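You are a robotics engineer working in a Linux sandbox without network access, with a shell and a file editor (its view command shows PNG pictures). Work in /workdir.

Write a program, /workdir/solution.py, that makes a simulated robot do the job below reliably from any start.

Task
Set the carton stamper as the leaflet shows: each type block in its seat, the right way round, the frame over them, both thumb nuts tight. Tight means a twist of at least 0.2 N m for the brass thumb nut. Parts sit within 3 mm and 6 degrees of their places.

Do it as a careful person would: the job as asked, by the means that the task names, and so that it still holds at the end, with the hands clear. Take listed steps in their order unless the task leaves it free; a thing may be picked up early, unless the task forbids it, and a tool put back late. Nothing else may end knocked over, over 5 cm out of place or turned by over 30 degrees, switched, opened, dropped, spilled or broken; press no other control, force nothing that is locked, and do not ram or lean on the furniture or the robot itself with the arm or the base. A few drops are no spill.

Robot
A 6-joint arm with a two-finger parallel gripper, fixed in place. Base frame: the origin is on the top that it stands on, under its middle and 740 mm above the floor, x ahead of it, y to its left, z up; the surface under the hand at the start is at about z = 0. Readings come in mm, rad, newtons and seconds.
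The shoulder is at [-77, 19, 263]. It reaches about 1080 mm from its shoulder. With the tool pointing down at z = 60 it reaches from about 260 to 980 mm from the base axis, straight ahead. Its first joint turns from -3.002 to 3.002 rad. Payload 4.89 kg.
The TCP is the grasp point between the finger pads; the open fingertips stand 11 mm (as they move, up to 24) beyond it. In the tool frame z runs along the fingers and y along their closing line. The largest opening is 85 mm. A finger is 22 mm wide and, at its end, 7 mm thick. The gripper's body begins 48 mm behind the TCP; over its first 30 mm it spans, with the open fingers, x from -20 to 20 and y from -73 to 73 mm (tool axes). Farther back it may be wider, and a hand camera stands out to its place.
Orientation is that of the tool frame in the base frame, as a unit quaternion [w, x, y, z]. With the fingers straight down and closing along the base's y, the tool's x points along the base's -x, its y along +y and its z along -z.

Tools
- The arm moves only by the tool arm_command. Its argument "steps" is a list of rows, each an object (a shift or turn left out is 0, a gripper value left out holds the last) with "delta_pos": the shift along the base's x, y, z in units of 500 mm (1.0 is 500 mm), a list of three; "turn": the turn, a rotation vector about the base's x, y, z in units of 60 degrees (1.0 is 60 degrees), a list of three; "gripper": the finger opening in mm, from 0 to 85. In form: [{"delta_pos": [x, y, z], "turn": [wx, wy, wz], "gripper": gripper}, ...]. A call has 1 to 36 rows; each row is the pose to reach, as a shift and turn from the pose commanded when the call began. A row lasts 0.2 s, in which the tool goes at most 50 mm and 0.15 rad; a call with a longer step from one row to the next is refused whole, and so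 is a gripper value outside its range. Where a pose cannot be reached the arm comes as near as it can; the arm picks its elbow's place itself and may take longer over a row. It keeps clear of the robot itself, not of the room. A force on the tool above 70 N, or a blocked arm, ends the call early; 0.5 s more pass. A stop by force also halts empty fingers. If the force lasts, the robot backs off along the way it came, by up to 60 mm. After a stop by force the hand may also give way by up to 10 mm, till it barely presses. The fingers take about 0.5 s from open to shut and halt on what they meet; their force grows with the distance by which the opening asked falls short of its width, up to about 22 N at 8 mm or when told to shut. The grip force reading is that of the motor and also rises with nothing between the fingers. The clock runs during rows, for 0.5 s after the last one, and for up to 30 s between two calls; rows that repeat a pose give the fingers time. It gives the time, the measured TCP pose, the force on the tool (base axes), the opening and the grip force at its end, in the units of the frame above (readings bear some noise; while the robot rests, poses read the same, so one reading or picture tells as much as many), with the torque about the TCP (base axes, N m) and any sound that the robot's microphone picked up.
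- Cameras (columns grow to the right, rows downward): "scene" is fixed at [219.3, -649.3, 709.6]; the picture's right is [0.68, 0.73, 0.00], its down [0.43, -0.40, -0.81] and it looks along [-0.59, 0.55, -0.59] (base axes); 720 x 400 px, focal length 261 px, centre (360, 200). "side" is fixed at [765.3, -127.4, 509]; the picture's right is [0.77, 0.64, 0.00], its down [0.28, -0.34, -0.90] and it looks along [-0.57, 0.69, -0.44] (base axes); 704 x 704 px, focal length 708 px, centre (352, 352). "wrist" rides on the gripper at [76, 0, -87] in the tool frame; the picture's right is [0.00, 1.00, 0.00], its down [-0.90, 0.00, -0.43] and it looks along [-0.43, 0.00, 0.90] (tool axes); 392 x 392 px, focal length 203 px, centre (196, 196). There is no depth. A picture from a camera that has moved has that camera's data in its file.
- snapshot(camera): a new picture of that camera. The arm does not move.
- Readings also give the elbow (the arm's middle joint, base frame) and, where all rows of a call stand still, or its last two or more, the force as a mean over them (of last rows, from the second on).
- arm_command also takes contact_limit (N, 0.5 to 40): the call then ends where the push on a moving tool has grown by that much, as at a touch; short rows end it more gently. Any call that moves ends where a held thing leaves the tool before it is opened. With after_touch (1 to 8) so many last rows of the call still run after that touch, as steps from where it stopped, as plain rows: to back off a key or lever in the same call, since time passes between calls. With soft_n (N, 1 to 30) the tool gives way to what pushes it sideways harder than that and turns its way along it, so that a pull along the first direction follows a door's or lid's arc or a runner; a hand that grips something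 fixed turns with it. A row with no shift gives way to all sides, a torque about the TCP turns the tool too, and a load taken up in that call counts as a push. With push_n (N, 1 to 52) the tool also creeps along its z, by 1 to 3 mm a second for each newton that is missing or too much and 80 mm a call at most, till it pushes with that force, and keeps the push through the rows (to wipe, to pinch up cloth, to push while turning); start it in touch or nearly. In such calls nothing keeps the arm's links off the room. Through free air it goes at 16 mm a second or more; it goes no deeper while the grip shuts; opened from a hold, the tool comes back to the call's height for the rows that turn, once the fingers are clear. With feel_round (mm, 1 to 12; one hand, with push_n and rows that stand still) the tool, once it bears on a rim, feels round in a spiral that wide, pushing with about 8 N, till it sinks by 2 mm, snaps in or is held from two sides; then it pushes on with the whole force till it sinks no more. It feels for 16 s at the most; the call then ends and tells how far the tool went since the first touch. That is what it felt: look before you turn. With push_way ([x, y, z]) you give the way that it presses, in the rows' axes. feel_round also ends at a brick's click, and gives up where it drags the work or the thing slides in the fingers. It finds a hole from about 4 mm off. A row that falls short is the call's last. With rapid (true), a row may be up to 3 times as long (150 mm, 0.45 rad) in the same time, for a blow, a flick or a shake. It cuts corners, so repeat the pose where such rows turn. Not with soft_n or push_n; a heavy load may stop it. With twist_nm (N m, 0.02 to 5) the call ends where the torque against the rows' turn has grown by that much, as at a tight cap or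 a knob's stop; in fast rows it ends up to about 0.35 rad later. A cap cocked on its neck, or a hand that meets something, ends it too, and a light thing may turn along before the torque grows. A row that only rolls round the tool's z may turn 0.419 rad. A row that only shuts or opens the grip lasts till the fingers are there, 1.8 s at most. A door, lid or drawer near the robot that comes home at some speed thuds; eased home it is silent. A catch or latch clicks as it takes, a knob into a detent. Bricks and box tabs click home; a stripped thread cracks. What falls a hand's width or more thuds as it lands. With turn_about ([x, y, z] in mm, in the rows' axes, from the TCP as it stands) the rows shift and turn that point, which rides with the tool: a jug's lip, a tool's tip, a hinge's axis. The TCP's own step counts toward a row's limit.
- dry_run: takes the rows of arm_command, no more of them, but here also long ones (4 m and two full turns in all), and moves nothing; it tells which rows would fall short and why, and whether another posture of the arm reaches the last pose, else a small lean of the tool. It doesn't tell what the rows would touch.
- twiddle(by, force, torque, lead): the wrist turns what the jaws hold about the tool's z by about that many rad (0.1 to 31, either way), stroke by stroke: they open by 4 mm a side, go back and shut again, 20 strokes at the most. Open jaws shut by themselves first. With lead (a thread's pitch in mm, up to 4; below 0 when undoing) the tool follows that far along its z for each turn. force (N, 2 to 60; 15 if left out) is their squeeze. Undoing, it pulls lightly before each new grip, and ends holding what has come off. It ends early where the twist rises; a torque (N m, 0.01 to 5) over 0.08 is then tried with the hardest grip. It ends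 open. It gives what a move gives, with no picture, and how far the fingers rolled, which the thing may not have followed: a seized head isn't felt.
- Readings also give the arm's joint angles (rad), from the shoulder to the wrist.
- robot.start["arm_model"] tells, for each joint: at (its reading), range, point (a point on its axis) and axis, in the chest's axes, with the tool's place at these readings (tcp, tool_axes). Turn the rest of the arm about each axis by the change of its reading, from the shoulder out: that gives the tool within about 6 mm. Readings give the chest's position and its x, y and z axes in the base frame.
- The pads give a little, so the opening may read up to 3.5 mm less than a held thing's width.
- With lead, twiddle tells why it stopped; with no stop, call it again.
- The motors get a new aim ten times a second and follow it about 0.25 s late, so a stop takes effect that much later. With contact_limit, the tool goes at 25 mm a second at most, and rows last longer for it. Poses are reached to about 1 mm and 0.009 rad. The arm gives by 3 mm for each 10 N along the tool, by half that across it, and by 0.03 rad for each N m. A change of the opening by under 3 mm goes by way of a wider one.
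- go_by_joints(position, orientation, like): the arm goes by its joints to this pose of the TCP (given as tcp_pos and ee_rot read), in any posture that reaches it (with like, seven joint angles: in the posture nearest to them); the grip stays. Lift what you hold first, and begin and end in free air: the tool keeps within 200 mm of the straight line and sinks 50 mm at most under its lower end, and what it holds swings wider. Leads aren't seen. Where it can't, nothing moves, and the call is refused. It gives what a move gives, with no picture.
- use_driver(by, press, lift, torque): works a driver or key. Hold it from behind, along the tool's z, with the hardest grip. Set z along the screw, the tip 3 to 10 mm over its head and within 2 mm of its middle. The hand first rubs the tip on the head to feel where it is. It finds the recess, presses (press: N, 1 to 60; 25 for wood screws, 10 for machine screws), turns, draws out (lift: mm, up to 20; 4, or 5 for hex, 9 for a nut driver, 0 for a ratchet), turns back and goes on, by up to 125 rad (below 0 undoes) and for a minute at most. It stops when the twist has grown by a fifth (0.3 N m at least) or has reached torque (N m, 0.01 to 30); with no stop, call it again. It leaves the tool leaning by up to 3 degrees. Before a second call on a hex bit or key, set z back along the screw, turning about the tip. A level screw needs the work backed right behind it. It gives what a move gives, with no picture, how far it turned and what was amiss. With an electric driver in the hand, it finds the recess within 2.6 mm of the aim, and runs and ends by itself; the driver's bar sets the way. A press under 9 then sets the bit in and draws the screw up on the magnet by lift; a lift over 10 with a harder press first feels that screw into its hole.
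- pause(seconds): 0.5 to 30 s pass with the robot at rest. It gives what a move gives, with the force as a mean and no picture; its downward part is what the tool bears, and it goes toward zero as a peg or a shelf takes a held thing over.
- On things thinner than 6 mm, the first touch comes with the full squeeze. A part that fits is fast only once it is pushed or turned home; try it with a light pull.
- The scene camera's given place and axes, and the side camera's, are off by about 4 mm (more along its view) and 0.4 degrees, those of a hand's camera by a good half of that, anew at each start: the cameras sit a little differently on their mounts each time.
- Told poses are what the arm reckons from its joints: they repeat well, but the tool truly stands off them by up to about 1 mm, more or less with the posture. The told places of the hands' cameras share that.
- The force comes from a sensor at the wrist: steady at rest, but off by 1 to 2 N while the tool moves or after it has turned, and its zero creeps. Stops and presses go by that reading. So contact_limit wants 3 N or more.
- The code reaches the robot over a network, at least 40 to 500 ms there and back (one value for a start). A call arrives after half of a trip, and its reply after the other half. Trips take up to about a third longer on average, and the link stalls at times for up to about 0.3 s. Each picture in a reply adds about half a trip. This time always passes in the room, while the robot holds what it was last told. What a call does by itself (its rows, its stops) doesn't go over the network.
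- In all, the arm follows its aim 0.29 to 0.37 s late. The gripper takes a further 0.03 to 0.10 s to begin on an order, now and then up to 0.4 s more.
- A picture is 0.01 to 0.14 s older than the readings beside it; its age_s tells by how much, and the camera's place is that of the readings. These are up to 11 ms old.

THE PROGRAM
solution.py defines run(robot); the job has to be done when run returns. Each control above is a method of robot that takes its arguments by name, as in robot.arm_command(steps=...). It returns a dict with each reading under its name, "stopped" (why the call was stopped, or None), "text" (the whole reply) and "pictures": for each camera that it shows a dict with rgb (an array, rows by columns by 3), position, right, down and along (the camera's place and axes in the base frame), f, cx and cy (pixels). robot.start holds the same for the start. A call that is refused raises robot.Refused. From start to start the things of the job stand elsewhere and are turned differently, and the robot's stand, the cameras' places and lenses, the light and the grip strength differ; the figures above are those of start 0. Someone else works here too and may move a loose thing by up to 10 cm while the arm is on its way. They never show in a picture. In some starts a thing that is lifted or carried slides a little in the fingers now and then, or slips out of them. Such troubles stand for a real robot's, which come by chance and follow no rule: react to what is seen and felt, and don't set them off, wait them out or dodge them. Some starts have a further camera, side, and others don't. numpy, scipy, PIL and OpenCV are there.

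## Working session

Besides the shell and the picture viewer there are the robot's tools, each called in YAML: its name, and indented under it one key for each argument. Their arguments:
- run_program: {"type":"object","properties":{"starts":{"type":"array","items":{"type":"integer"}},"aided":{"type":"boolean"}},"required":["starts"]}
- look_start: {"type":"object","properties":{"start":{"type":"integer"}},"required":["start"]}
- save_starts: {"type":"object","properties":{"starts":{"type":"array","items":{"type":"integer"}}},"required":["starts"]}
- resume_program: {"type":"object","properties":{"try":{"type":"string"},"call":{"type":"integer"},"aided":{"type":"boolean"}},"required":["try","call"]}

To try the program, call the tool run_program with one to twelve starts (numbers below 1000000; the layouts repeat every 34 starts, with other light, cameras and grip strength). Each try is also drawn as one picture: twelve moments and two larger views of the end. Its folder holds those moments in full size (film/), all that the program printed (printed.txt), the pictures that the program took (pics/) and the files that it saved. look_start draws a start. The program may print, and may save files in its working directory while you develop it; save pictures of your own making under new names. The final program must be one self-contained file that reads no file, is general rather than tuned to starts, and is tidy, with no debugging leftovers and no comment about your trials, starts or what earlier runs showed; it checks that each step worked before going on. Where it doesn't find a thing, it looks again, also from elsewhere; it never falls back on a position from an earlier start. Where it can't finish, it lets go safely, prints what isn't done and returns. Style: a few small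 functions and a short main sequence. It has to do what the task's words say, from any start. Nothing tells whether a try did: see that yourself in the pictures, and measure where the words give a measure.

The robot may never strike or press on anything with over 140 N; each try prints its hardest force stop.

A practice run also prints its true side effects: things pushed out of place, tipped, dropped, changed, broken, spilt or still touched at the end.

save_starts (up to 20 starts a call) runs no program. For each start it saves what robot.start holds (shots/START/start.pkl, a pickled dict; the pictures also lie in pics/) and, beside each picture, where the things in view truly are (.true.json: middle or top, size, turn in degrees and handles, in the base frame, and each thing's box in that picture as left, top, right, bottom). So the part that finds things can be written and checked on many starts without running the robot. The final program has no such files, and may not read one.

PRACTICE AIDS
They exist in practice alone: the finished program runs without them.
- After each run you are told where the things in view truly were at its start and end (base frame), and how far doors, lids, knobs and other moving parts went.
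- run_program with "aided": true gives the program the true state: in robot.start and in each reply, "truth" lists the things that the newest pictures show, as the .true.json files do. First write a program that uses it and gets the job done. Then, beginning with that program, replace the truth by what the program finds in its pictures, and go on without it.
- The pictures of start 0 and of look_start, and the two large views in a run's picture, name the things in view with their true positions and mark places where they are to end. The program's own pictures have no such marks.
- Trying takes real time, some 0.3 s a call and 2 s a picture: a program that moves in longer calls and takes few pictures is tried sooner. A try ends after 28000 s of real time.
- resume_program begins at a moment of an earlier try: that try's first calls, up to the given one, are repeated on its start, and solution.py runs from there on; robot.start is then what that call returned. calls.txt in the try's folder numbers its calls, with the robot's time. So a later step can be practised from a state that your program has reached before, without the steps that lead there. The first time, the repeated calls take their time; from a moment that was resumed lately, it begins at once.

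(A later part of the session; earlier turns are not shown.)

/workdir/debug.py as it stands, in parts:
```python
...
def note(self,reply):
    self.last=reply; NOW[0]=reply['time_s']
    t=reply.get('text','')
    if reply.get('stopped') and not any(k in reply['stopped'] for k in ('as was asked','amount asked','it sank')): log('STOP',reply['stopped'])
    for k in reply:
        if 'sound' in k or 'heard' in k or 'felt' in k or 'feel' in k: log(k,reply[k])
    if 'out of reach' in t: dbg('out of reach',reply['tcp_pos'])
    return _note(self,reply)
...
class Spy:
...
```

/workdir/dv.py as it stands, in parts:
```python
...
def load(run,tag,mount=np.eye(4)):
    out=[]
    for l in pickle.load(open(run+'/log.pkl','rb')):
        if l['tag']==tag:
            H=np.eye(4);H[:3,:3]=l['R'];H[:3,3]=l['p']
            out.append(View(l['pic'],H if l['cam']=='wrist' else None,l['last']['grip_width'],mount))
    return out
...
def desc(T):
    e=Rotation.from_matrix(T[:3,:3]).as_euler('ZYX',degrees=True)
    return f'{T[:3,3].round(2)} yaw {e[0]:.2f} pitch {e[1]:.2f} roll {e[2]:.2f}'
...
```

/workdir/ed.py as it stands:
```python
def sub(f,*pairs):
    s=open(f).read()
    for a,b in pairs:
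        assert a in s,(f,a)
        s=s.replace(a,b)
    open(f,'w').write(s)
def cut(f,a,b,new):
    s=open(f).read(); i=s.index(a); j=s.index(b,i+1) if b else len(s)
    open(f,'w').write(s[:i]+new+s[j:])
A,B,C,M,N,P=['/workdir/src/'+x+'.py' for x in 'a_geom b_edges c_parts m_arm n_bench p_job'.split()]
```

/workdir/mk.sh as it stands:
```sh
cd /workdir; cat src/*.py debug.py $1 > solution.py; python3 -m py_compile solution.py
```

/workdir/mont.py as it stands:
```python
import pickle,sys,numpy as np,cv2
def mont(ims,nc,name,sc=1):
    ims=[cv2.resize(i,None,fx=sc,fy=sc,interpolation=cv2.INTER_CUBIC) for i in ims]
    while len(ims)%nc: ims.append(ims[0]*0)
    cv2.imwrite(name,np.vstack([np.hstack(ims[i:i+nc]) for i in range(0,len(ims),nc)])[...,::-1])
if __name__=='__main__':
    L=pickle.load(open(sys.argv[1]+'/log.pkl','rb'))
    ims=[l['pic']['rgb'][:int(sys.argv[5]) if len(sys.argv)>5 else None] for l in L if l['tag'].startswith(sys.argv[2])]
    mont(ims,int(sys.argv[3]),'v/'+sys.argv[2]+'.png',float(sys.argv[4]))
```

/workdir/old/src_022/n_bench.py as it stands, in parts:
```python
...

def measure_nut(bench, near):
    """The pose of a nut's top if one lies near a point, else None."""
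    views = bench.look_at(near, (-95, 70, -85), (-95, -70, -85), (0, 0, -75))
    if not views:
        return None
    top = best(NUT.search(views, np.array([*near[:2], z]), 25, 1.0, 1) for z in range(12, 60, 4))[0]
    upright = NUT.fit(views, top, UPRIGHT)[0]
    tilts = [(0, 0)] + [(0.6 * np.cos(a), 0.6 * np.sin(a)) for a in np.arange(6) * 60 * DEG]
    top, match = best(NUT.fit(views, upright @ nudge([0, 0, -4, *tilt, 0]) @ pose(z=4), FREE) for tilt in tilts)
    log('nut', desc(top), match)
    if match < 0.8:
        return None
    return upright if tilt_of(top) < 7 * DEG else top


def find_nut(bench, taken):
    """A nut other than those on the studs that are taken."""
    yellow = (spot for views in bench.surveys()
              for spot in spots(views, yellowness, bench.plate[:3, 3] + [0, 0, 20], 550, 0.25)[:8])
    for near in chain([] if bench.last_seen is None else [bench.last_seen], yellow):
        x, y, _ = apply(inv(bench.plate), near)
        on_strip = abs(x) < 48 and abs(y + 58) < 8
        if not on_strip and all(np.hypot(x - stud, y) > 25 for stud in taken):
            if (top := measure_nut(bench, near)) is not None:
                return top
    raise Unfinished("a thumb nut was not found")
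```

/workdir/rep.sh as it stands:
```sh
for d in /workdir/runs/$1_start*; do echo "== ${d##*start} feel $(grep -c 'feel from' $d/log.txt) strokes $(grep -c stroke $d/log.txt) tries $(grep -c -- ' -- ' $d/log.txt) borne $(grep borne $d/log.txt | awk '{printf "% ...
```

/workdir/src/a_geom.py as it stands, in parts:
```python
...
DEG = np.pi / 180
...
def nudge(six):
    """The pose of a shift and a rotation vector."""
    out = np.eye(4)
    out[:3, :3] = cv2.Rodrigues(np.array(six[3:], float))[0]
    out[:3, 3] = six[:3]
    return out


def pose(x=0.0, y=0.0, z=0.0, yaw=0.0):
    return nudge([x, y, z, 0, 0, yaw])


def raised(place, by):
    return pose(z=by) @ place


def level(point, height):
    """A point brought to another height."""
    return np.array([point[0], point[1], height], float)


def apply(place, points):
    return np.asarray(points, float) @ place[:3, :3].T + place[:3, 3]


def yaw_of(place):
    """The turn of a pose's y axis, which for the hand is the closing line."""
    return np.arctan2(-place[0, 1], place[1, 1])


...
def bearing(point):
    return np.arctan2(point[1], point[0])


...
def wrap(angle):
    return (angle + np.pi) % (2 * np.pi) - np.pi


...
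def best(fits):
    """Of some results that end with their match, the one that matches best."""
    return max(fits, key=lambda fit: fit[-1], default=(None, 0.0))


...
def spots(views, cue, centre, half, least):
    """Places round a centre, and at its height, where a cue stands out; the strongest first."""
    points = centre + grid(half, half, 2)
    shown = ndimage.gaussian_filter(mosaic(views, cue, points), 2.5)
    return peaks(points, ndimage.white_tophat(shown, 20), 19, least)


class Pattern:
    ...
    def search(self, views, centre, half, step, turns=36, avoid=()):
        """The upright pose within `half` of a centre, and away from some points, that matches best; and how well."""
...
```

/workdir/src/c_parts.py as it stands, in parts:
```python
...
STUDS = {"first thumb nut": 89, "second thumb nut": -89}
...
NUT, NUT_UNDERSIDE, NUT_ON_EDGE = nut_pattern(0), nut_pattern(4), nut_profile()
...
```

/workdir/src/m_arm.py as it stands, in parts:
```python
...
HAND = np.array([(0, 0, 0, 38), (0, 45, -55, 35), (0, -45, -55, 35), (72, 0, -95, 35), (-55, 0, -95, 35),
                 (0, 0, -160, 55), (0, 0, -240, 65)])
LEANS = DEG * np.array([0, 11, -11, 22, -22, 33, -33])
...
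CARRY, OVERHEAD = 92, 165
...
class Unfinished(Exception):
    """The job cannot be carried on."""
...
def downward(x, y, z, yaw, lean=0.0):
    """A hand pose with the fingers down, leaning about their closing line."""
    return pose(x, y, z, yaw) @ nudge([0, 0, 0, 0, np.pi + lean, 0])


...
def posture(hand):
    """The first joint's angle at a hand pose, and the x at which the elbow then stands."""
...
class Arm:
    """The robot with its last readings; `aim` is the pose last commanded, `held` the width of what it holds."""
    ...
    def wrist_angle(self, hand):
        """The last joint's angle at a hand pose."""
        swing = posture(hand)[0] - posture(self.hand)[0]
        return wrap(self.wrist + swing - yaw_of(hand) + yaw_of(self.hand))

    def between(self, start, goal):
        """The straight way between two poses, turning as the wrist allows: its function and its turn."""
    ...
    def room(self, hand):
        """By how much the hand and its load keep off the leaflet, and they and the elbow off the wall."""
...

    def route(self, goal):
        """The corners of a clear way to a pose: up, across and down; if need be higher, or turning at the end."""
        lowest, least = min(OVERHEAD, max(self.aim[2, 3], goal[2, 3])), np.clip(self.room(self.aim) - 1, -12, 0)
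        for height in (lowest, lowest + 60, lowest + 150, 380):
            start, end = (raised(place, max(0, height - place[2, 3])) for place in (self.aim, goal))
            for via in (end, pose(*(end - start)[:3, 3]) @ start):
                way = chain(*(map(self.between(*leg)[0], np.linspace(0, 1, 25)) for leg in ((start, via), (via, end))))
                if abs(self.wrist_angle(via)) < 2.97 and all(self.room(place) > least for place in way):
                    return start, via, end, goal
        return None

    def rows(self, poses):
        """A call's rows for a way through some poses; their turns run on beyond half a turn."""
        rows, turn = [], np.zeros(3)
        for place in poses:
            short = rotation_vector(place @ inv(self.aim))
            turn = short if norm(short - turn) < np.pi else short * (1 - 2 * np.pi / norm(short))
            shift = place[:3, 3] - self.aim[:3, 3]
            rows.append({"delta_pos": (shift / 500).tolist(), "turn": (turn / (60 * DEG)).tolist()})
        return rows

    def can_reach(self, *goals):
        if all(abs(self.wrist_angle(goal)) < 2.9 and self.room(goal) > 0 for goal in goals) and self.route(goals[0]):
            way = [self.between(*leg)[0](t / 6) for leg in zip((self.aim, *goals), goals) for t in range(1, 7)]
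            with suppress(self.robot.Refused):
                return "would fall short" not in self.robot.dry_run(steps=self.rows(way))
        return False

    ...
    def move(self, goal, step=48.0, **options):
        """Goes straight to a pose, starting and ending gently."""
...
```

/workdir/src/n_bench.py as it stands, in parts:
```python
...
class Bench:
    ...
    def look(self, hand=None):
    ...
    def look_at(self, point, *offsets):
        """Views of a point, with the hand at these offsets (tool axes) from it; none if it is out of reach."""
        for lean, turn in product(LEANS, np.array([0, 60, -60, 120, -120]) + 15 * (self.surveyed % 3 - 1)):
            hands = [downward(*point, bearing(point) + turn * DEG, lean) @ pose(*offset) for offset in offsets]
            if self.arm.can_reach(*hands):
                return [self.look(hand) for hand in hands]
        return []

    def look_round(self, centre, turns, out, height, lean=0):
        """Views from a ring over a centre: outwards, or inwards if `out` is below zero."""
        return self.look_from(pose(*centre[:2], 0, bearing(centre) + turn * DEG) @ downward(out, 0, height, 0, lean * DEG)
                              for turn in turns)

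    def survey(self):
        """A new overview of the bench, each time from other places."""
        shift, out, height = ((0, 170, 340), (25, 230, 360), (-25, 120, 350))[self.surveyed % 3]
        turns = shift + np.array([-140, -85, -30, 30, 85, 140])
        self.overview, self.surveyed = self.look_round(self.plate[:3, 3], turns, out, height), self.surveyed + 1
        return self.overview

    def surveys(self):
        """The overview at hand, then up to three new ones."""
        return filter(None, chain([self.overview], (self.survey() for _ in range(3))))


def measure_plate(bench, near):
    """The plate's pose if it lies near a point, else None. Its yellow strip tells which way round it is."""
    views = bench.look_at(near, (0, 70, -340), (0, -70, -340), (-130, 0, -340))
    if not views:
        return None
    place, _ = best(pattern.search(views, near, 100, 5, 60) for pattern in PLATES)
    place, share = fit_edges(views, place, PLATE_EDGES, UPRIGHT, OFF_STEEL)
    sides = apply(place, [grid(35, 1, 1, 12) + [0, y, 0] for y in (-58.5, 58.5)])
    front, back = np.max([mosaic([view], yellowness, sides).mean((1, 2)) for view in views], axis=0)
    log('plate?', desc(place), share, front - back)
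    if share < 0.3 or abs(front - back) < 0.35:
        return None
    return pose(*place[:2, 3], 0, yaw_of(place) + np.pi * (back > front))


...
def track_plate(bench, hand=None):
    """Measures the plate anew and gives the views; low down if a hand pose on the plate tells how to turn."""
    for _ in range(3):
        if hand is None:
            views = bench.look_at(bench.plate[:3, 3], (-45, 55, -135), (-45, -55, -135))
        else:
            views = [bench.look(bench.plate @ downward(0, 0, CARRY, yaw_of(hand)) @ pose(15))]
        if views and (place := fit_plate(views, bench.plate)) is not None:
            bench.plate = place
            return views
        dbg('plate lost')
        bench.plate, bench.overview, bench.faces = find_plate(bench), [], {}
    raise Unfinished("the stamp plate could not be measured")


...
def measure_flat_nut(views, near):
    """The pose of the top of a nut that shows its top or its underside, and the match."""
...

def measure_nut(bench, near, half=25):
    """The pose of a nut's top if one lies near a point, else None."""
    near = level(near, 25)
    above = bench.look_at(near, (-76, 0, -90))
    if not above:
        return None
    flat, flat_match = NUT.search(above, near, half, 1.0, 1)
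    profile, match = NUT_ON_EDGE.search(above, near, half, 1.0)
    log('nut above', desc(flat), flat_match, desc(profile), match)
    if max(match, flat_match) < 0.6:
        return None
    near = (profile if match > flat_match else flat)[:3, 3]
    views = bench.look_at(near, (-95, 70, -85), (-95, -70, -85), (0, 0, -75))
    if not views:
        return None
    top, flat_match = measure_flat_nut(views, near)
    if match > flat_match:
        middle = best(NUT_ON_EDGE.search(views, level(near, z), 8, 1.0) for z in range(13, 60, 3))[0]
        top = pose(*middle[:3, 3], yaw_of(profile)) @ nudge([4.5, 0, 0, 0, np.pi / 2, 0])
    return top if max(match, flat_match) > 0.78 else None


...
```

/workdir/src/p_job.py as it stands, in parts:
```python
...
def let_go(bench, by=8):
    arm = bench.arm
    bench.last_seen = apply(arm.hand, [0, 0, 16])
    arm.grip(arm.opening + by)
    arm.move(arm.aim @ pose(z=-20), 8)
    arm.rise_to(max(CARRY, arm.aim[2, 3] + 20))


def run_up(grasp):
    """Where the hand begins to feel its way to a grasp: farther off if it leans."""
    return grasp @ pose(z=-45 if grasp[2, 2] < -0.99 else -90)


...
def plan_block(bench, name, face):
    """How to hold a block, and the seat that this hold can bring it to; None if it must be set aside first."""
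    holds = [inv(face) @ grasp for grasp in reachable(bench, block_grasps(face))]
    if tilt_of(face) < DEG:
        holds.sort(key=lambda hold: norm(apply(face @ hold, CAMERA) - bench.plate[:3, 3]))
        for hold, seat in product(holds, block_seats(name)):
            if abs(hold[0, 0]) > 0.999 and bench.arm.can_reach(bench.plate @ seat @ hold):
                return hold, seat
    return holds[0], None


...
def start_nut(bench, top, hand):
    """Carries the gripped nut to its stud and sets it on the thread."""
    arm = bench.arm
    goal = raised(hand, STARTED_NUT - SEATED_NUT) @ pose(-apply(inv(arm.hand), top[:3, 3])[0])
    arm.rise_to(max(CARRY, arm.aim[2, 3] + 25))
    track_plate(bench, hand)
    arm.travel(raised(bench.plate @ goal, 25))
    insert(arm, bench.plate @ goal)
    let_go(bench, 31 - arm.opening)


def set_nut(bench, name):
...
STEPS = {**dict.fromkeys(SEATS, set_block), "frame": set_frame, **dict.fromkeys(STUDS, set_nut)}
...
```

```bash
cd /workdir && python3 - <<'E'
from ed import *
cut(N,'def measure_nut',None,'''def measure_nut(bench, near):
    """The pose of a nut's top if one lies near a point, else None. Views in which it glares are left out."""
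    near = level(near, 25)
    views = bench.look_at(near, (-76, 0, -90), (-50, 90, -85))
    flat, flat_match = best(NUT.search([view], near, 25, 1.0, 1) for view in views)
    profile, match = best(NUT_ON_EDGE.search([view], near, 25, 1.0) for view in views[:1])
    log('nut above', near, flat_match, match)
    if flat_match < 0.55 and match < 0.75:
        return None
    near = (profile if match > flat_match else flat)[:3, 3]
    views = bench.look_at(near, (-100, 68, -85), (-40, 65, -85), (0, 0, -75), (-40, -65, -85), (-100, -68, -85))
    views = sorted(views, key=lambda view: NUT.search([view], near, 14, 1.0, 1)[1])[2:]
    if not views:
        return None
    top, flat_match = measure_flat_nut(views, near)
    if match > flat_match:
        middle = best(NUT_ON_EDGE.search(views, level(near, z), 8, 1.0) for z in range(13, 60, 3))[0]
        top = pose(*middle[:3, 3], yaw_of(profile)) @ nudge([4.5, 0, 0, 0, np.pi / 2, 0])
    return top if max(match, flat_match) > 0.78 else None


def find_nut(bench):
    """A nut other than one that has been tightened."""
    def loose(point):
        x, y, _ = apply(inv(bench.plate), point)
        return all(np.hypot(x - stud, y) > 15 for name, stud in STUDS.items() if name in bench.done)
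    middle = bench.plate[:3, 3] + [0, 0, 20]
    yellow = (spot for views in bench.surveys() for spot in spots(views, brass, middle, 550, 0.1)[:6])
    for near in chain([bench.last_seen], filter(loose, yellow)):
        top = None if near is None else measure_nut(bench, near)
        if top is not None and loose(top[:3, 3]):
            return top
    raise Unfinished("a thumb nut was not found")


''')
sub(N,('''    if not views:
        return None
    rough, _ = best(FRAME_OUT''','''    views += bench.look_round(near, (-120, 120), -50, OVERHEAD, -10)
    if len(views) < 2:
        return None
    rough, _ = best(FRAME_OUT'''))
sub(P,('''    let_go(bench, 31 - arm.opening)
''','''    let_go(bench, 31 - arm.opening)
    bench.overview = []
'''))
cut(M,'    def route','    def rows','''    def route(self, goal):
        """The corners of a clear way to a pose, or None: up, across and down, if need be by a detour."""
        def clear(start, end):
            way = map(self.between(start, end)[0], np.linspace(0, 1, 25))
            return abs(self.wrist_angle(end)) < 2.97 and all(self.room(place) > least for place in way)

        def outward(place):
            return pose(*place[:2, 3] * max(0, 450 / norm(place[:2, 3]) - 1)) @ place
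        usual, least = min(OVERHEAD, max(self.aim[2, 3], goal[2, 3])), np.clip(self.room(self.aim) - 1, -12, 0)
        for height in (usual, usual + 60, usual + 150, 380, CARRY):
            start, end = (raised(place, max(0, height - place[2, 3])) for place in (self.aim, goal))
            for via in (end, pose(*(end - start)[:3, 3]) @ start, outward(end), outward(start)):
                if clear(via, end) and clear(start, via):
                    return start, via, end, goal
        return None

''')
E
sh mk.sh; python3 - <<'E'
from dv import *
import time
log=lambda *a:0
V=views('033_start15'); v=V[-1]; print([x.tag for x in V[-8:]])
a=Arm.__new__(Arm); a.hand=a.aim=v.hand; a.leaflet=v.l['leaflet']; a.bulk=HAND; a.wrist=wrap(posture(v.hand)[0]-yaw_of(v.hand))
for lean in LEANS:
    g=run_up(downward(269,145,17,bearing([269,145]),lean)@pose(0,0,-20.5)); t=time.time(); r=a.route(g)
    print(round(lean/DEG),a.room(g).round(),r and [c[:3,3].round().tolist() for c in r],round(time.time()-t,2))
E
```

```text
['measure_nut', 'measure_nut', 'nut_grasps', 'survey', 'survey', 'survey', 'survey', 'survey']
0 149.0 [[-8.0, 474.0, 359.0], [396.0, 214.0, 92.0], [269.0, 145.0, 92.0], [269.0, 145.0, 82.0]] 0.04
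11 141.0 [[-8.0, 474.0, 359.0], [396.0, 214.0, 165.0], [288.0, 155.0, 165.0], [288.0, 155.0, 125.0]] 0.02
-11 -99.0 None 0.03
22 225.0 [[-8.0, 474.0, 359.0], [305.0, 165.0, 165.0], [305.0, 165.0, 165.0], [305.0, 165.0, 119.0]] 0.01
-22 43.0 None 0.04
33 273.0 [[-8.0, 474.0, 359.0], [322.0, 174.0, 165.0], [322.0, 174.0, 165.0], [322.0, 174.0, 110.0]] 0.01
-33 7.0 None 0.03
```

```bash
cd /workdir && python3 - <<'E'
from ed import *
sub(N,('''            views = [bench.look(bench.plate @ downward(0, 0, CARRY, yaw_of(hand)) @ pose(15))]''','''            views = [bench.look(bench.over_plate(hand))]'''),
('''    def survey(self):''','''    def over_plate(self, hand):
        """Where to look at the plate from, on the way to a hand pose on it."""
        return self.plate @ downward(0, 0, CARRY, yaw_of(hand)) @ pose(15)

    def can_place(self, hand):
        return self.arm.can_reach(self.over_plate(hand), self.plate @ hand)

    def survey(self):'''))
sub(P,('bench.arm.can_reach(bench.plate @ seat @ hold)','bench.can_place(seat @ hold)'))
E
sh mk.sh
```

```text
(no output)
```

run_program:
  starts: [9,12,15,18,20,23]
  aided: true

```text
start 9: the program ran to its end; ended at 1702 s after 937 calls; force stops 0; side effects: none; picture: runs/034_start9/film.png
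truly, at the start (base frame, mm): steel stamp plate middle [221.0, 432.0, 19.0], turned 170.0 degrees; arrows block middle [124.0, 736.0, 21.0], turned 90.0 degrees; letter t block middle [256.0, 664.0, 21.0], turned 90.0 degrees; letter o block middle [167.0, 563.0, 16.0], turned -179.0 degrees; letter l block middle [190.0, 760.0, 21.0], turned 90.0 degrees; figure five block middle [256.0, 616.0, 21.0], turned 90.0 degrees; figure three block middle [190.0, 712.0, 21.0], turned 90.0 degrees; figure seven block middle [268.0, 738.0, 21.0], turned -151.0 degrees; figure two block middle [70.0, 560.0, 16.0], turned 109.0 degrees; figure four block middle [388.0, 708.0, 16.0], turned -180.0 degrees; silver clamping frame middle [162.0, 210.0, 27.0], turned 90.0 degrees; brass thumb nut middle [396.0, 174.0, 7.0], turned -122.0 degrees; brass thumb nut middle [400.0, 332.0, 7.0], turned -92.0 degrees; wooden parts board middle [200.0, 210.0, 9.0], turned 90.0 degrees
truly, at the end (base frame, mm): steel stamp plate middle [220.0, 432.0, 19.0], turned 170.0 degrees; arrows block middle [258.0, 400.0, 28.0], turned 170.0 degrees; letter t block middle [216.0, 407.0, 28.0], turned 170.0 degrees; letter o block middle [187.0, 411.0, 28.0], turned -10.0 degrees; letter l block middle [159.0, 416.0, 28.0], turned 170.0 degrees; figure five block middle [281.0, 447.0, 28.0], turned 170.0 degrees; figure three block middle [253.0, 452.0, 28.0], turned 170.0 degrees; figure seven block middle [225.0, 457.0, 28.0], turned 170.0 degrees; figure two block middle [196.0, 463.0, 28.0], turned 170.0 degrees; figure four block middle [168.0, 468.0, 28.0], turned 170.0 degrees; silver clamping frame middle [220.0, 432.0, 30.0], turned 171.0 degrees; brass thumb nut middle [308.0,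 417.0, 32.0], turned 85.0 degrees; brass thumb nut middle [132.0, 448.0, 32.0], turned 124.0 degrees; figure one block middle [190.0, 664.0, 21.0], turned 90.0 degrees; wooden type tray middle [190.0, 688.0, 6.0], turned 90.0 degrees; wooden parts board middle [200.0, 210.0, 9.0], turned 90.0 degrees
The stamper is set.

start 12: the program ran to its end; ended at 1933 s after 1245 calls; force stops 0; side effects: none; picture: runs/034_start12/film.png
truly, at the start (base frame, mm): steel stamp plate middle [271.0, 457.0, 19.0], turned -98.0 degrees; arrows block middle [124.0, 736.0, 21.0], turned 90.0 degrees; letter t block middle [452.0, 566.0, 16.0], turned -36.0 degrees; letter o block middle [190.0, 616.0, 21.0], turned 90.0 degrees; letter l block middle [190.0, 760.0, 21.0], turned 90.0 degrees; figure five block middle [256.0, 616.0, 21.0], turned 90.0 degrees; figure three block middle [190.0, 712.0, 21.0], turned 90.0 degrees; figure seven block middle [239.0, 736.0, 21.0], turned -164.0 degrees; figure two block middle [155.0, 454.0, 16.0], turned -13.0 degrees; figure four block middle [372.0, 714.0, 16.0], turned -61.0 degrees; silver clamping frame middle [156.0, 202.0, 27.0], turned 97.0 degrees; brass thumb nut middle [383.0, 200.0, 7.0], turned 5.0 degrees; brass thumb nut middle [240.0, 309.0, 15.0], turned 16.0 degrees; figure one block middle [190.0, 664.0, 21.0], turned 90.0 degrees; wooden type tray middle [190.0, 688.0, 6.0], turned 90.0 degrees; carton stamper leaflet middle [-62.0, 399.0, 133.0], turned 95.0 degrees
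truly, at the end (base frame, mm): steel stamp plate middle [269.0, 455.0, 19.0], turned -98.0 degrees; arrows block middle [301.0, 494.0, 28.0], turned -98.0 degrees; letter t block middle [295.0, 452.0, 28.0], turned -98.0 degrees; letter o block middle [290.0, 423.0, 28.0], turned -98.0 degrees; letter l block middle [286.0, 394.0, 28.0], turned -98.0 degrees; figure five block middle [251.0, 517.0, 28.0], turned -98.0 degrees; figure three block middle [248.0, 488.0, 28.0], turned -98.0 degrees; figure seven block middle [243.0, 460.0, 28.0], turned -98.0 degrees; figure two block middle [240.0, 430.0, 28.0], turned -98.0 degrees; figure four block middle [235.0, 402.0, 28.0], turned -98.0 degrees; silver clamping frame middle [269.0, 456.0, 30.0], turned 82.0 degrees; brass thumb nut middle [282.0, 544.0, 32.0], turned 98.0 degrees; brass thumb nut middle [257.0, 367.0, 32.0], turned 78.0 degrees; figure one block middle [190.0, 664.0, 21.0], turned 90.0 degrees; wooden type tray middle [190.0, 688.0, 6.0], turned 90.0 degrees; thermal printer middle [190.0, 975.0, 68.0], turned 90.0 degrees
The stamper is set.

start 15: the program ran to its end; ended at 1531 s after 953 calls; force stops 0; side effects: none; picture: runs/034_start15/film.png
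truly, at the start (base frame, mm): steel stamp plate middle [221.0, 451.0, 19.0], turned 93.0 degrees; arrows block middle [117.0, 711.0, 21.0], turned 117.0 degrees; letter t block middle [373.0, 654.0, 16.0], turned -149.0 degrees; letter o block middle [175.0, 612.0, 21.0], turned 88.0 degrees; letter l block middle [220.0, 757.0, 21.0], turned -1.0 degrees; figure five block middle [249.0, 602.0, 21.0], turned -108.0 degrees; figure three block middle [179.0, 708.0, 21.0], turned 88.0 degrees; figure seven block middle [390.0, 772.0, 16.0], turned -29.0 degrees; figure two block middle [99.0, 623.0, 21.0], turned 103.0 degrees; figure four block middle [245.0, 706.0, 21.0], turned 88.0 degrees; silver clamping frame middle [164.0, 200.0, 27.0], turned 94.0 degrees; brass thumb nut middle [269.0, 145.0, 15.0], turned 167.0 degrees; brass thumb nut middle [397.0, 314.0, 7.0], turned -44.0 degrees; carton stamper leaflet middle [-77.0, 411.0, 133.0], turned 92.0 degrees; figure one block middle [177.0, 660.0, 21.0], turned 88.0 degrees; wooden type tray middle [178.0, 684.0, 6.0], turned 88.0 degrees
truly, at the end (base frame, mm): steel stamp plate middle [221.0, 451.0, 19.0], turned 93.0 degrees; arrows block middle [196.0, 406.0, 28.0], turned 93.0 degrees; letter t block middle [195.0, 449.0, 28.0], turned 92.0 degrees; letter o block middle [193.0, 479.0, 28.0], turned 93.0 degrees; letter l block middle [193.0, 507.0, 28.0], turned 93.0 degrees; figure five block middle [249.0, 394.0, 28.0], turned 92.0 degrees; figure three block middle [248.0, 422.0, 28.0], turned 92.0 degrees; figure seven block middle [246.0, 451.0, 28.0], turned 93.0 degrees; figure two block middle [246.0, 481.0, 28.0], turned 92.0 degrees; figure four block middle [244.0, 509.0, 28.0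], turned 93.0 degrees; silver clamping frame middle [221.0, 450.0, 30.0], turned 93.0 degrees; brass thumb nut middle [225.0, 362.0, 32.0], turned -160.0 degrees; brass thumb nut middle [217.0, 539.0, 32.0], turned -100.0 degrees; wooden parts board middle [202.0, 202.0, 9.0], turned 94.0 degrees; figure one block middle [177.0, 660.0, 21.0], turned 88.0 degrees; wooden type tray middle [178.0, 684.0, 6.0], turned 88.0 degrees
The stamper is set.

start 18: the program ran to its end; ended at 1346 s after 811 calls; force stops 0; side effects: none; picture: runs/034_start18/film.png
truly, at the start (base frame, mm): steel stamp plate middle [272.0, 445.0, 19.0], turned 144.0 degrees; arrows block middle [118.0, 756.0, 21.0], turned 87.0 degrees; letter t block middle [451.0, 603.0, 16.0], turned 128.0 degrees; letter o block middle [179.0, 633.0, 21.0], turned 87.0 degrees; letter l block middle [185.0, 777.0, 21.0], turned 87.0 degrees; figure five block middle [383.0, 602.0, 16.0], turned -104.0 degrees; figure three block middle [183.0, 729.0, 21.0], turned 87.0 degrees; figure seven block middle [395.0, 741.0, 16.0], turned 120.0 degrees; figure two block middle [112.0, 662.0, 21.0], turned 32.0 degrees; figure four block middle [249.0, 726.0, 21.0], turned 87.0 degrees; silver clamping frame middle [162.0, 210.0, 27.0], turned 90.0 degrees; brass thumb nut middle [303.0, 157.0, 10.0], turned -11.0 degrees; brass thumb nut middle [335.0, 217.0, 7.0], turned -156.0 degrees; carton stamper leaflet middle [-80.0, 390.0, 133.0], turned 89.0 degrees
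truly, at the end (base frame, mm): steel stamp plate middle [271.0, 444.0, 19.0], turned 144.0 degrees; arrows block middle [292.0, 398.0, 28.0], turned 145.0 degrees; letter t block middle [256.0, 424.0, 28.0], turned 144.0 degrees; letter o block middle [233.0, 440.0, 28.0], turned 145.0 degrees; letter l block middle [209.0, 457.0, 28.0], turned 144.0 degrees; figure five block middle [333.0, 432.0, 28.0], turned 144.0 degrees; figure three block middle [310.0, 448.0, 28.0], turned 145.0 degrees; figure seven block middle [286.0, 466.0, 28.0], turned 145.0 degrees; figure two block middle [263.0, 483.0, 28.0], turned 145.0 degrees; figure four block middle [240.0, 499.0, 28.0], turned 144.0 degrees; silver clamping frame middle [271.0, 444.0, 30.0], turned 145.0 degrees; brass thumb nut middle [303.0, 156.0, 10.0], turned -10.0 degrees; brass thumb nut middle [199.0, 496.0, 32.0], turned -142.0 degrees; carton stamper leaflet middle [-80.0, 390.0, 133.0], turned 89.0 degrees; wooden parts board middle [200.0, 210.0, 9.0], turned 90.0 degrees; figure one block middle [181.0, 681.0, 21.0], turned 87.0 degrees
Stopped: the arm's way is blocked.
Not done: second thumb nut.

start 20: the program ran to its end; ended at 1322 s after 879 calls; force stops 0; side effects: none; picture: runs/034_start20/film.png
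truly, at the start (base frame, mm): steel stamp plate middle [267.0, 456.0, 19.0], turned -31.0 degrees; arrows block middle [101.0, 746.0, 21.0], turned 95.0 degrees; letter t block middle [440.0, 613.0, 16.0], turned 87.0 degrees; letter o block middle [176.0, 631.0, 21.0], turned 95.0 degrees; letter l block middle [165.0, 775.0, 21.0], turned 95.0 degrees; figure five block middle [338.0, 603.0, 16.0], turned 100.0 degrees; figure three block middle [169.0, 727.0, 21.0], turned 95.0 degrees; figure seven block middle [231.0, 780.0, 21.0], turned 95.0 degrees; figure two block middle [124.0, 636.0, 21.0], turned 68.0 degrees; figure four block middle [391.0, 723.0, 16.0], turned 114.0 degrees; silver clamping frame middle [162.0, 210.0, 27.0], turned 90.0 degrees; brass thumb nut middle [288.0, 185.0, 15.0], turned -2.0 degrees; brass thumb nut middle [308.0, 262.0, 7.0], turned 159.0 degrees; wooden parts board middle [200.0, 210.0, 9.0], turned 90.0 degrees
truly, at the end (base frame, mm): steel stamp plate middle [266.0, 456.0, 19.0], turned -31.0 degrees; arrows block middle [242.0, 501.0, 28.0], turned -30.0 degrees; letter t block middle [280.0, 478.0, 28.0], turned -31.0 degrees; letter o block middle [305.0, 463.0, 28.0], turned 149.0 degrees; letter l block middle [329.0, 448.0, 28.0], turned -32.0 degrees; figure five block middle [203.0, 464.0, 28.0], turned -31.0 degrees; figure three block middle [228.0, 449.0, 28.0], turned -31.0 degrees; figure seven block middle [253.0, 434.0, 28.0], turned -31.0 degrees; figure two block middle [277.0, 419.0, 28.0], turned -31.0 degrees; figure four block middle [302.0, 404.0, 28.0], turned -31.0 degrees; silver clamping frame middle [266.0, 456.0, 30.0], turned 149.0 degrees; brass thumb nut middle [190.0, 502.0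, 32.0], turned 118.0 degrees; brass thumb nut middle [342.0, 410.0, 32.0], turned 98.0 degrees; figure one block middle [172.0, 679.0, 21.0], turned 95.0 degrees; wooden type tray middle [171.0, 703.0, 6.0], turned 95.0 degrees; carton stamper leaflet middle [-91.0, 467.0, 133.0], turned 97.0 degrees
The stamper is set.

start 23: the program ran to its end; ended at 1366 s after 856 calls; force stops 0; side effects: none; picture: runs/034_start23/film.png
truly, at the start (base frame, mm): steel stamp plate middle [242.0, 453.0, 19.0], turned -30.0 degrees; arrows block middle [65.0, 748.0, 16.0], turned 125.0 degrees; letter t block middle [278.0, 673.0, 21.0], turned -165.0 degrees; letter o block middle [197.0, 631.0, 21.0], turned 86.0 degrees; letter l block middle [206.0, 775.0, 21.0], turned 86.0 degrees; figure five block middle [262.0, 627.0, 21.0], turned 86.0 degrees; figure three block middle [203.0, 727.0, 21.0], turned 86.0 degrees; figure seven block middle [272.0, 770.0, 21.0], turned 86.0 degrees; figure two block middle [144.0, 655.0, 21.0], turned -77.0 degrees; figure four block middle [269.0, 722.0, 21.0], turned 86.0 degrees; silver clamping frame middle [156.0, 210.0, 27.0], turned 87.0 degrees; brass thumb nut middle [360.0, 176.0, 7.0], turned 167.0 degrees; brass thumb nut middle [310.0, 248.0, 7.0], turned 5.0 degrees; carton stamper leaflet middle [-65.0, 398.0, 133.0], turned 100.0 degrees; figure one block middle [200.0, 679.0, 21.0], turned 86.0 degrees; wooden type tray middle [201.0, 703.0, 6.0], turned 86.0 degrees
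truly, at the end (base frame, mm): steel stamp plate middle [242.0, 451.0, 19.0], turned -31.0 degrees; arrows block middle [218.0, 495.0, 28.0], turned -31.0 degrees; letter t block middle [255.0, 473.0, 28.0], turned -31.0 degrees; letter o block middle [280.0, 458.0, 28.0], turned 149.0 degrees; letter l block middle [304.0, 443.0, 28.0], turned -31.0 degrees; figure five block middle [179.0, 458.0, 28.0], turned -31.0 degrees; figure three block middle [204.0, 443.0, 28.0], turned -31.0 degrees; figure seven block middle [228.0, 429.0, 28.0], turned -31.0 degrees; figure two block middle [253.0, 413.0, 28.0], turned -31.0 degrees; figure four block middle [277.0, 399.0, 28.0], turned -31.0 degrees; silver clamping frame middle [241.0, 452.0, 30.0], turned 149.0 degrees; brass thumb nut middle [318.0, 405.0, 32.0], turned 51.0 degrees; brass thumb nut middle [310.0, 248.0, 7.0], turned 5.0 degrees; carton stamper leaflet middle [-65.0, 398.0, 133.0], turned 100.0 degrees; wooden parts board middle [194.0, 208.0, 9.0], turned 87.0 degrees; figure one block middle [200.0, 679.0, 21.0], turned 86.0 degrees
Stopped: the arm's way is blocked.
Not done: second thumb nut.
```

```bash
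cd /workdir; sh rep.sh 034
```

```text
== 12 feel 0 strokes 101 tries 22 borne 0.35 0.37 0.33  left 15.52 7.10 
784s v118 !! set aside [394. 417. 30.7] y136.2 p8.8 r-180.0 8.95
867s v131 !! set aside [128.8 464.5 30.1] y164.0 p11.2 r179.8 11.27
940s v144 !! set aside [399.8 388.6 29.8] y-45.4 p9.4 r-179.8 9.28
1020s v156 !! set aside [128. 463.2 30.9] y163.9 p11.1 r179.9 11.02
1107s v169 !! set aside [393.8 394.1 28.6] y134.7 p11.3 r-179.8 11.23
== 15 feel 0 strokes 100 tries 17 borne 0.33 0.30  left 6.22 
1108s v133 !! set aside [ 87.7 455.5 30.3] y169.8 p-10.8 r179.9 0.00
1174s v144 !! set aside [373.8 453.6 30.8] y-39.2 p9.1 r-179.7 9.33
== 18 feel 2 strokes 52 tries 16 borne -0.01 0.02 0.32  left 0.88 
627s v82 !! slipped frame [258.5 358.5 113.3] y-62.1 p-10.9 r179.7
838s v109 !! set aside [371.8 549.1 30. ] y145.7 p9.3 r-179.9 9.32
1344s v140 !! out of reach [122.6, 382.3, 328.5]
1346s v140 !! out of reach [122.5, 382.3, 328.5]
== 20 feel 1 strokes 100 tries 16 borne 0.24 0.33 0.36  left 2.08 
== 23 feel 2 strokes 50 tries 19 borne 0.22 0.38  left 17.39 7.36 1.12 
812s v114 !! set aside [365. 532.6 33. ] y145.2 p9.3 r179.6 9.28
942s v135 !! set aside [365.3 555.6 33.5] y146.2 p7.9 r-179.9 8.27
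1365s v166 !! out of reach [92.1, 384.7, 332.4]
1366s v166 !! out of reach [92.1, 384.7, 332.0]
== 9 feel 4 strokes 98 tries 17 borne 0.33 0.43  left 7.39 
258s v37 !! block gone T
866s v108 !! set aside [392.3 394. 29.8] y134.7 p10.5 r179.8 10.53
```

```bash
cd /workdir && tail -3 runs/034_start18/log.txt; tail -8 runs/034_start18/calls.txt; python3 - <<'E'
from dv import *
for r in ('034_start18','034_start23'):
  V=views(r)
  for v in V[-5:]: print(v.tag,desc(v.hand),wrap(posture(v.hand)[0]-yaw_of(v.hand)).round(2))
  a=Arm.__new__(Arm); a.hand=a.aim=v.hand; a.leaflet=v.l['leaflet']; a.bulk=HAND; a.wrist=wrap(posture(v.hand)[0]-yaw_of(v.hand))
  c=v.l['plate'][:3,3]
  for shift,out,height in ((0, 170, 340), (25, 230, 360), (-25, 120, 350)):
    if abs(height-v.hand[2,3])<3:
      for t in shift+np.array([-140, -85, -30, 30, 85, 140]):
        g=pose(*c[:2],0,bearing(c)+t*DEG)@downward(out,0,height,0); r=a.route(g)
        print(t,a.wrist_angle(g).round(2),a.room(g).round(),r and [c[:3,3].round().tolist() for c in r])
E
```

```text
1312s v135 -- second thumb nut
1344s v140 !! out of reach [122.6, 382.3, 328.5]
1346s v140 !! out of reach [122.5, 382.3, 328.5]
804 1340.0 s dry_run
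805 1340.5 s dry_run
806 1341.0 s dry_run
807 1341.4 s dry_run
808 1342.0 s dry_run
809 1342.4 s dry_run
810 1344.3 s arm_command
811 1345.5 s arm_command
survey [423.9 368.7 339.5] yaw 153.76 pitch 0.06 roll 179.75 0.99
survey [420.5 525.6 339.8] yaw -150.93 pitch 0.03 roll 179.89 0.25
survey [275.9 614.3 339.4] yaw -91.21 pitch -0.16 roll -180.00 -0.52
survey [134.3 545.3 339.9] yaw -36.36 pitch 0.11 roll 179.96 -1.32
survey [110.7 389.9 340.2] yaw 18.64 pitch 0.11 roll -179.98 -2.37
-140 1.91 -3.0 None
-85 0.99 140.0 [[111.0, 390.0, 340.0], [424.0, 369.0, 340.0], [424.0, 369.0, 340.0], [424.0, 369.0, 340.0]]
-30 0.26 197.0 [[111.0, 390.0, 340.0], [421.0, 526.0, 340.0], [421.0, 526.0, 340.0], [421.0, 526.0, 340.0]]
30 -0.52 151.0 [[111.0, 390.0, 340.0], [276.0, 614.0, 340.0], [276.0, 614.0, 340.0], [276.0, 614.0, 340.0]]
85 -1.32 83.0 [[111.0, 390.0, 340.0], [135.0, 545.0, 340.0], [135.0, 545.0, 340.0], [135.0, 545.0, 340.0]]
140 -2.37 16.0 [[111.0, 390.0, 340.0], [110.0, 390.0, 340.0], [110.0, 390.0, 340.0], [110.0, 390.0, 340.0]]
survey [397.3 383.4 340.4] yaw 157.40 pitch -0.04 roll 179.78 0.98
survey [385.  540.1 340.1] yaw -148.09 pitch -0.25 roll -179.95 0.26
survey [235.7 620.9 340.2] yaw -87.89 pitch -0.09 roll -179.76 -0.52
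survey [ 98.4 543.3 339.9] yaw -32.77 pitch -0.05 roll -179.75 -1.32
survey [ 83.  386.9 339.6] yaw 21.79 pitch 0.23 roll -179.96 -2.37
-140 1.9 -12.0 None
-85 0.99 127.0 [[83.0, 387.0, 340.0], [398.0, 384.0, 340.0], [398.0, 384.0, 340.0], [398.0, 384.0, 340.0]]
-30 0.26 181.0 [[83.0, 387.0, 340.0], [386.0, 540.0, 340.0], [386.0, 540.0, 340.0], [386.0, 540.0, 340.0]]
30 -0.52 137.0 [[83.0, 387.0, 340.0], [236.0, 620.0, 340.0], [236.0, 620.0, 340.0], [236.0, 620.0, 340.0]]
85 -1.31 75.0 [[83.0, 387.0, 340.0], [99.0, 544.0, 340.0], [99.0, 544.0, 340.0], [99.0, 544.0, 340.0]]
140 -2.36 16.0 [[83.0, 387.0, 340.0], [83.0, 387.0, 340.0], [83.0, 387.0, 340.0], [83.0, 387.0, 340.0]]
```

```bash
cd /workdir && cat > mkres.py <<'E'
import sys,pickle
run,done=sys.argv[1],int(sys.argv[2])
l=pickle.load(open(f'/workdir/runs/{run}/log.pkl','rb'))[int(sys.argv[3]) if len(sys.argv)>3 else -1]
open('/workdir/res.py','w').write(f'''
def get_bearings(b):
    b.plate,b.mount,b.arm.leaflet=np.array({l['plate'].tolist()}),np.array({l['mount'].tolist()}),np.array({l['leaflet'].tolist()})
    b.done=set(list(STEPS)[:{done}])
''')
E
python3 mkres.py 034_start23 11; cat >> res.py <<'E'
def dry_run(s,**k):
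    t=s.r.dry_run(**k); log('DRY',len(k['steps']),t[:420]); return t
Spy.dry_run=dry_run
E
sed -i "s/dbg('out of reach',reply\['tcp_pos'\])/dbg('out of reach',t[:500].replace('\\\\n',' '))/" debug.py; grep -n 'out of reach' debug.py; sh mk.sh res.py; grep snapshot runs/034_start23/calls.txt | tail -6
```

```text
20:    if 'out of reach' in t: dbg('out of reach',t[:500].replace('\n',' '))
836 1340.4 s snapshot
840 1346.5 s snapshot
843 1350.3 s snapshot
846 1354.2 s snapshot
849 1358.2 s snapshot
852 1362.0 s snapshot
```

resume_program:
  try: "034_start23"
  call: 836
  aided: true

```text
start 23: the program ran to its end; ended at 1341 s after 1 calls; force stops 0; side effects: none; picture: runs/035_start23/film.png
truly, at the start (base frame, mm): steel stamp plate middle [242.0, 453.0, 19.0], turned -30.0 degrees; arrows block middle [65.0, 748.0, 16.0], turned 125.0 degrees; letter t block middle [278.0, 673.0, 21.0], turned -165.0 degrees; letter o block middle [197.0, 631.0, 21.0], turned 86.0 degrees; letter l block middle [206.0, 775.0, 21.0], turned 86.0 degrees; figure five block middle [262.0, 627.0, 21.0], turned 86.0 degrees; figure three block middle [203.0, 727.0, 21.0], turned 86.0 degrees; figure seven block middle [272.0, 770.0, 21.0], turned 86.0 degrees; figure two block middle [144.0, 655.0, 21.0], turned -77.0 degrees; figure four block middle [269.0, 722.0, 21.0], turned 86.0 degrees; silver clamping frame middle [156.0, 210.0, 27.0], turned 87.0 degrees; brass thumb nut middle [360.0, 176.0, 7.0], turned 167.0 degrees; brass thumb nut middle [310.0, 248.0, 7.0], turned 5.0 degrees; carton stamper leaflet middle [-65.0, 398.0, 133.0], turned 100.0 degrees; figure one block middle [200.0, 679.0, 21.0], turned 86.0 degrees; wooden type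 tray middle [201.0, 703.0, 6.0], turned 86.0 degrees
truly, at the end (base frame, mm): steel stamp plate middle [242.0, 451.0, 19.0], turned -31.0 degrees; arrows block middle [218.0, 495.0, 28.0], turned -31.0 degrees; letter t block middle [255.0, 473.0, 28.0], turned -31.0 degrees; letter o block middle [280.0, 458.0, 28.0], turned 149.0 degrees; letter l block middle [304.0, 443.0, 28.0], turned -31.0 degrees; figure five block middle [179.0, 458.0, 28.0], turned -31.0 degrees; figure three block middle [204.0, 443.0, 28.0], turned -31.0 degrees; figure seven block middle [228.0, 429.0, 28.0], turned -31.0 degrees; figure two block middle [253.0, 413.0, 28.0], turned -31.0 degrees; figure four block middle [277.0, 399.0, 28.0], turned -31.0 degrees; silver clamping frame middle [241.0, 452.0, 30.0], turned 149.0 degrees; brass thumb nut middle [318.0, 405.0, 32.0], turned 51.0 degrees; brass thumb nut middle [310.0, 248.0, 7.0], turned 5.0 degrees; wooden parts board middle [194.0, 208.0, 9.0], turned 87.0 degrees; figure one block middle [200.0, 679.0, 21.0], turned 86.0 degrees; wooden type tray middle [201.0, 703.0, 6.0], turned 86.0 degrees
e
    views = bench.look_at(bench.plate[:3, 3], (-45, 55, -135), (-45, -55, -135))
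  File "solution.py", line 674, in look_at
    if self.arm.can_reach(*hands):
       ~~~~~~~~~~~~~~~~~~^^^^^^^^
  File "solution.py", line 597, in can_reach
    return "would fall short" not in self.robot.dry_run(steps=self.rows(way))
                                     ~~~~~~~~~~~~~~~~~~^^^^^^^^^^^^^^^^^^^^^^
  File "solution.py", line 1368, in dry_run
    t=s.r.dry_run(**k); log('DRY',len(k['steps']),t[:420]); return t
                                                  ~^^^^^^
KeyError: slice(None, 420, None)
```

```bash
cd /workdir && tail -12 runs/035_start23/log.txt | cut -c1-520
```

```text
(no output)
```

```bash
cd /workdir && sed -i "s/t\[:420\]/type(t),list(t.keys()),'would fall short' in t,t['text'][:420]/" res.py; sh mk.sh res.py
```

```text
(no output)
```

resume_program:
  try: "034_start23"
  call: 836
  aided: true

```text
start 23: the program ran to its end; ended at 1372 s after 26 calls; force stops 0; side effects: none; picture: runs/036_start23/film.png
truly, at the start (base frame, mm): steel stamp plate middle [242.0, 453.0, 19.0], turned -30.0 degrees; arrows block middle [65.0, 748.0, 16.0], turned 125.0 degrees; letter t block middle [278.0, 673.0, 21.0], turned -165.0 degrees; letter o block middle [197.0, 631.0, 21.0], turned 86.0 degrees; letter l block middle [206.0, 775.0, 21.0], turned 86.0 degrees; figure five block middle [262.0, 627.0, 21.0], turned 86.0 degrees; figure three block middle [203.0, 727.0, 21.0], turned 86.0 degrees; figure seven block middle [272.0, 770.0, 21.0], turned 86.0 degrees; figure two block middle [144.0, 655.0, 21.0], turned -77.0 degrees; figure four block middle [269.0, 722.0, 21.0], turned 86.0 degrees; silver clamping frame middle [156.0, 210.0, 27.0], turned 87.0 degrees; brass thumb nut middle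 [360.0, 176.0, 7.0], turned 167.0 degrees; brass thumb nut middle [310.0, 248.0, 7.0], turned 5.0 degrees; carton stamper leaflet middle [-65.0, 398.0, 133.0], turned 100.0 degrees; figure one block middle [200.0, 679.0, 21.0], turned 86.0 degrees; wooden type tray middle [201.0, 703.0, 6.0], turned 86.0 degrees
truly, at the end (base frame, mm): steel stamp plate middle [242.0, 451.0, 19.0], turned -31.0 degrees; arrows block middle [218.0, 495.0, 28.0], turned -31.0 degrees; letter t block middle [255.0, 473.0, 28.0], turned -31.0 degrees; letter o block middle [280.0, 458.0, 28.0], turned 149.0 degrees; letter l block middle [304.0, 443.0, 28.0], turned -31.0 degrees; figure five block middle [179.0, 458.0, 28.0], turned -31.0 degrees; figure three block middle [204.0, 443.0, 28.0], turned -31.0 degrees; figure seven block middle [228.0, 429.0, 28.0], turned -31.0 degrees; figure two block middle [253.0, 413.0, 28.0], turned -31.0 degrees; figure four block middle [277.0, 399.0, 28.0], turned -31.0 degrees; silver clamping frame middle [241.0, 452.0, 30.0], turned 149.0 degrees; brass thumb nut middle [318.0, 405.0, 32.0], turned 51.0 degrees; brass thumb nut middle [310.0, 248.0, 7.0], turned 5.0 degrees; carton stamper leaflet middle [-65.0, 398.0, 133.0], turned 100.0 degrees; wooden parts board middle [194.0, 208.0, 9.0], turned 87.0 degrees; figure one block middle [200.0, 679.0, 21.0], turned 86.0 degrees
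Stopped: the arm's way is blocked.
Not done: second thumb nut.
```

```bash
cd /workdir && tail -12 runs/036_start23/log.txt | cut -c1-620
```

```text
1347s v2 check 3 [ 0.2  0.1 -0.6] y0.9 p0.0 r0.0 0.96
1347s v2 check 5 [ 0.4  0.3 -0.4] y0.3 p0.0 r0.0 0.96
1347s v2 -- second thumb nut
1347s v2 DRY 6 <class 'dict'> ['stopped', 'text', 'every row is in reach', 'truth', 'pictures'] False every row is in reach
1352s v3 DRY 6 <class 'dict'> ['stopped', 'text', 'every row is in reach', 'truth', 'pictures'] False every row is in reach
1356s v4 DRY 6 <class 'dict'> ['stopped', 'text', 'every row is in reach', 'truth', 'pictures'] False every row is in reach
1360s v5 DRY 6 <class 'dict'> ['stopped', 'text', 'every row is in reach', 'truth', 'pictures'] False every row is in reach
1364s v6 DRY 6 <class 'dict'> ['stopped', 'text', 'every row is in reach', 'truth', 'pictures'] False every row is in reach
1368s v7 DRY 12 <class 'dict'> ['stopped', 'text', 'would fall short', 'truth', 'pictures'] True would fall short: row 1, 2, 3, 4, 5, 6, 7, 8, 9 (row 1: the arm would meet the robot's body; short by 50.0 mm and 0.384 rad; another posture of the arm reaches the last pose)
1368s v7 DRY 12 <class 'dict'> ['stopped', 'text', 'every row is in reach', 'truth', 'pictures'] False every row is in reach
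1371s v7 !! out of reach time_s: 1371.1 tcp_pos: [97.5, 383.5, 329.3] ee_rot: [0.0, 0.992, 0.128, -0.002] contact_force: [-4.7, -0.1, -0.4] ft_torque: [-0.14, -0.67, -0.07] grip_width: 31.4 finger_force: 0.2 joint angles: [1.117, -0.279, 0.0, 2.108, 1.826, 1.567, -2.281] elbow: [1.9, -102.0, 672.0] out of reach, approached as far as the arm can: row 4 (row 4: the arm would meet the robot's body; short by 14.0 mm and 0.087 rad) joints allow a turn about the tool's z of: [0.0, -0.698] chest position: [0.0, 0.1, 263.0] che
1372s v7 !! out of reach time_s: 1372.2 tcp_pos: [97.4, 383.5, 329.3] ee_rot: [0.0, 0.992, 0.128, -0.002] contact_force: [-4.8, 0.0, -0.6] ft_torque: [-0.15, -0.7, -0.07] grip_width: 31.4 finger_force: 0.1 joint angles: [1.117, -0.279, 0.0, 2.108, 1.826, 1.569, -2.281] elbow: [1.9, -102.0, 672.0] out of reach, approached as far as the arm can: row 1 (row 1: the arm would meet the robot's body; short by 16.0 mm and 0.0 rad) joints allow a turn about the tool's z of: [0.0, -0.698] chest position: [0.0, 0.1, 263.0] chest a
```

```bash
cd /workdir && cat > res.py <<'E'
def run(robot):
    a=Arm(robot); a.move(pose(max(0,-a.aim[0,3]),0,max(0,340-a.aim[2,3]))@a.aim); a.move(downward(300,450,340,1.0))
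    out=[]
    for q in (0,.3,.6,.8,1,1.2,1.4,1.6,1.8,2):
        P=[pose(60,0,0,q)@downward(r,134,340,0) for r in range(400,150,-10)]
        t=robot.dry_run(steps=a.rows(P))
        if 'would fall short' in t:
            k=int(t['text'].split('row ')[1].split()[0].strip(','))-1
            _,x=posture(P[k]); out.append((q,round((60-138*np.sin(q)-x)/np.cos(q)),round(x),'body' in t['text']))
    print(out)
E
sh mk.sh res.py
```

```text
(no output)
```

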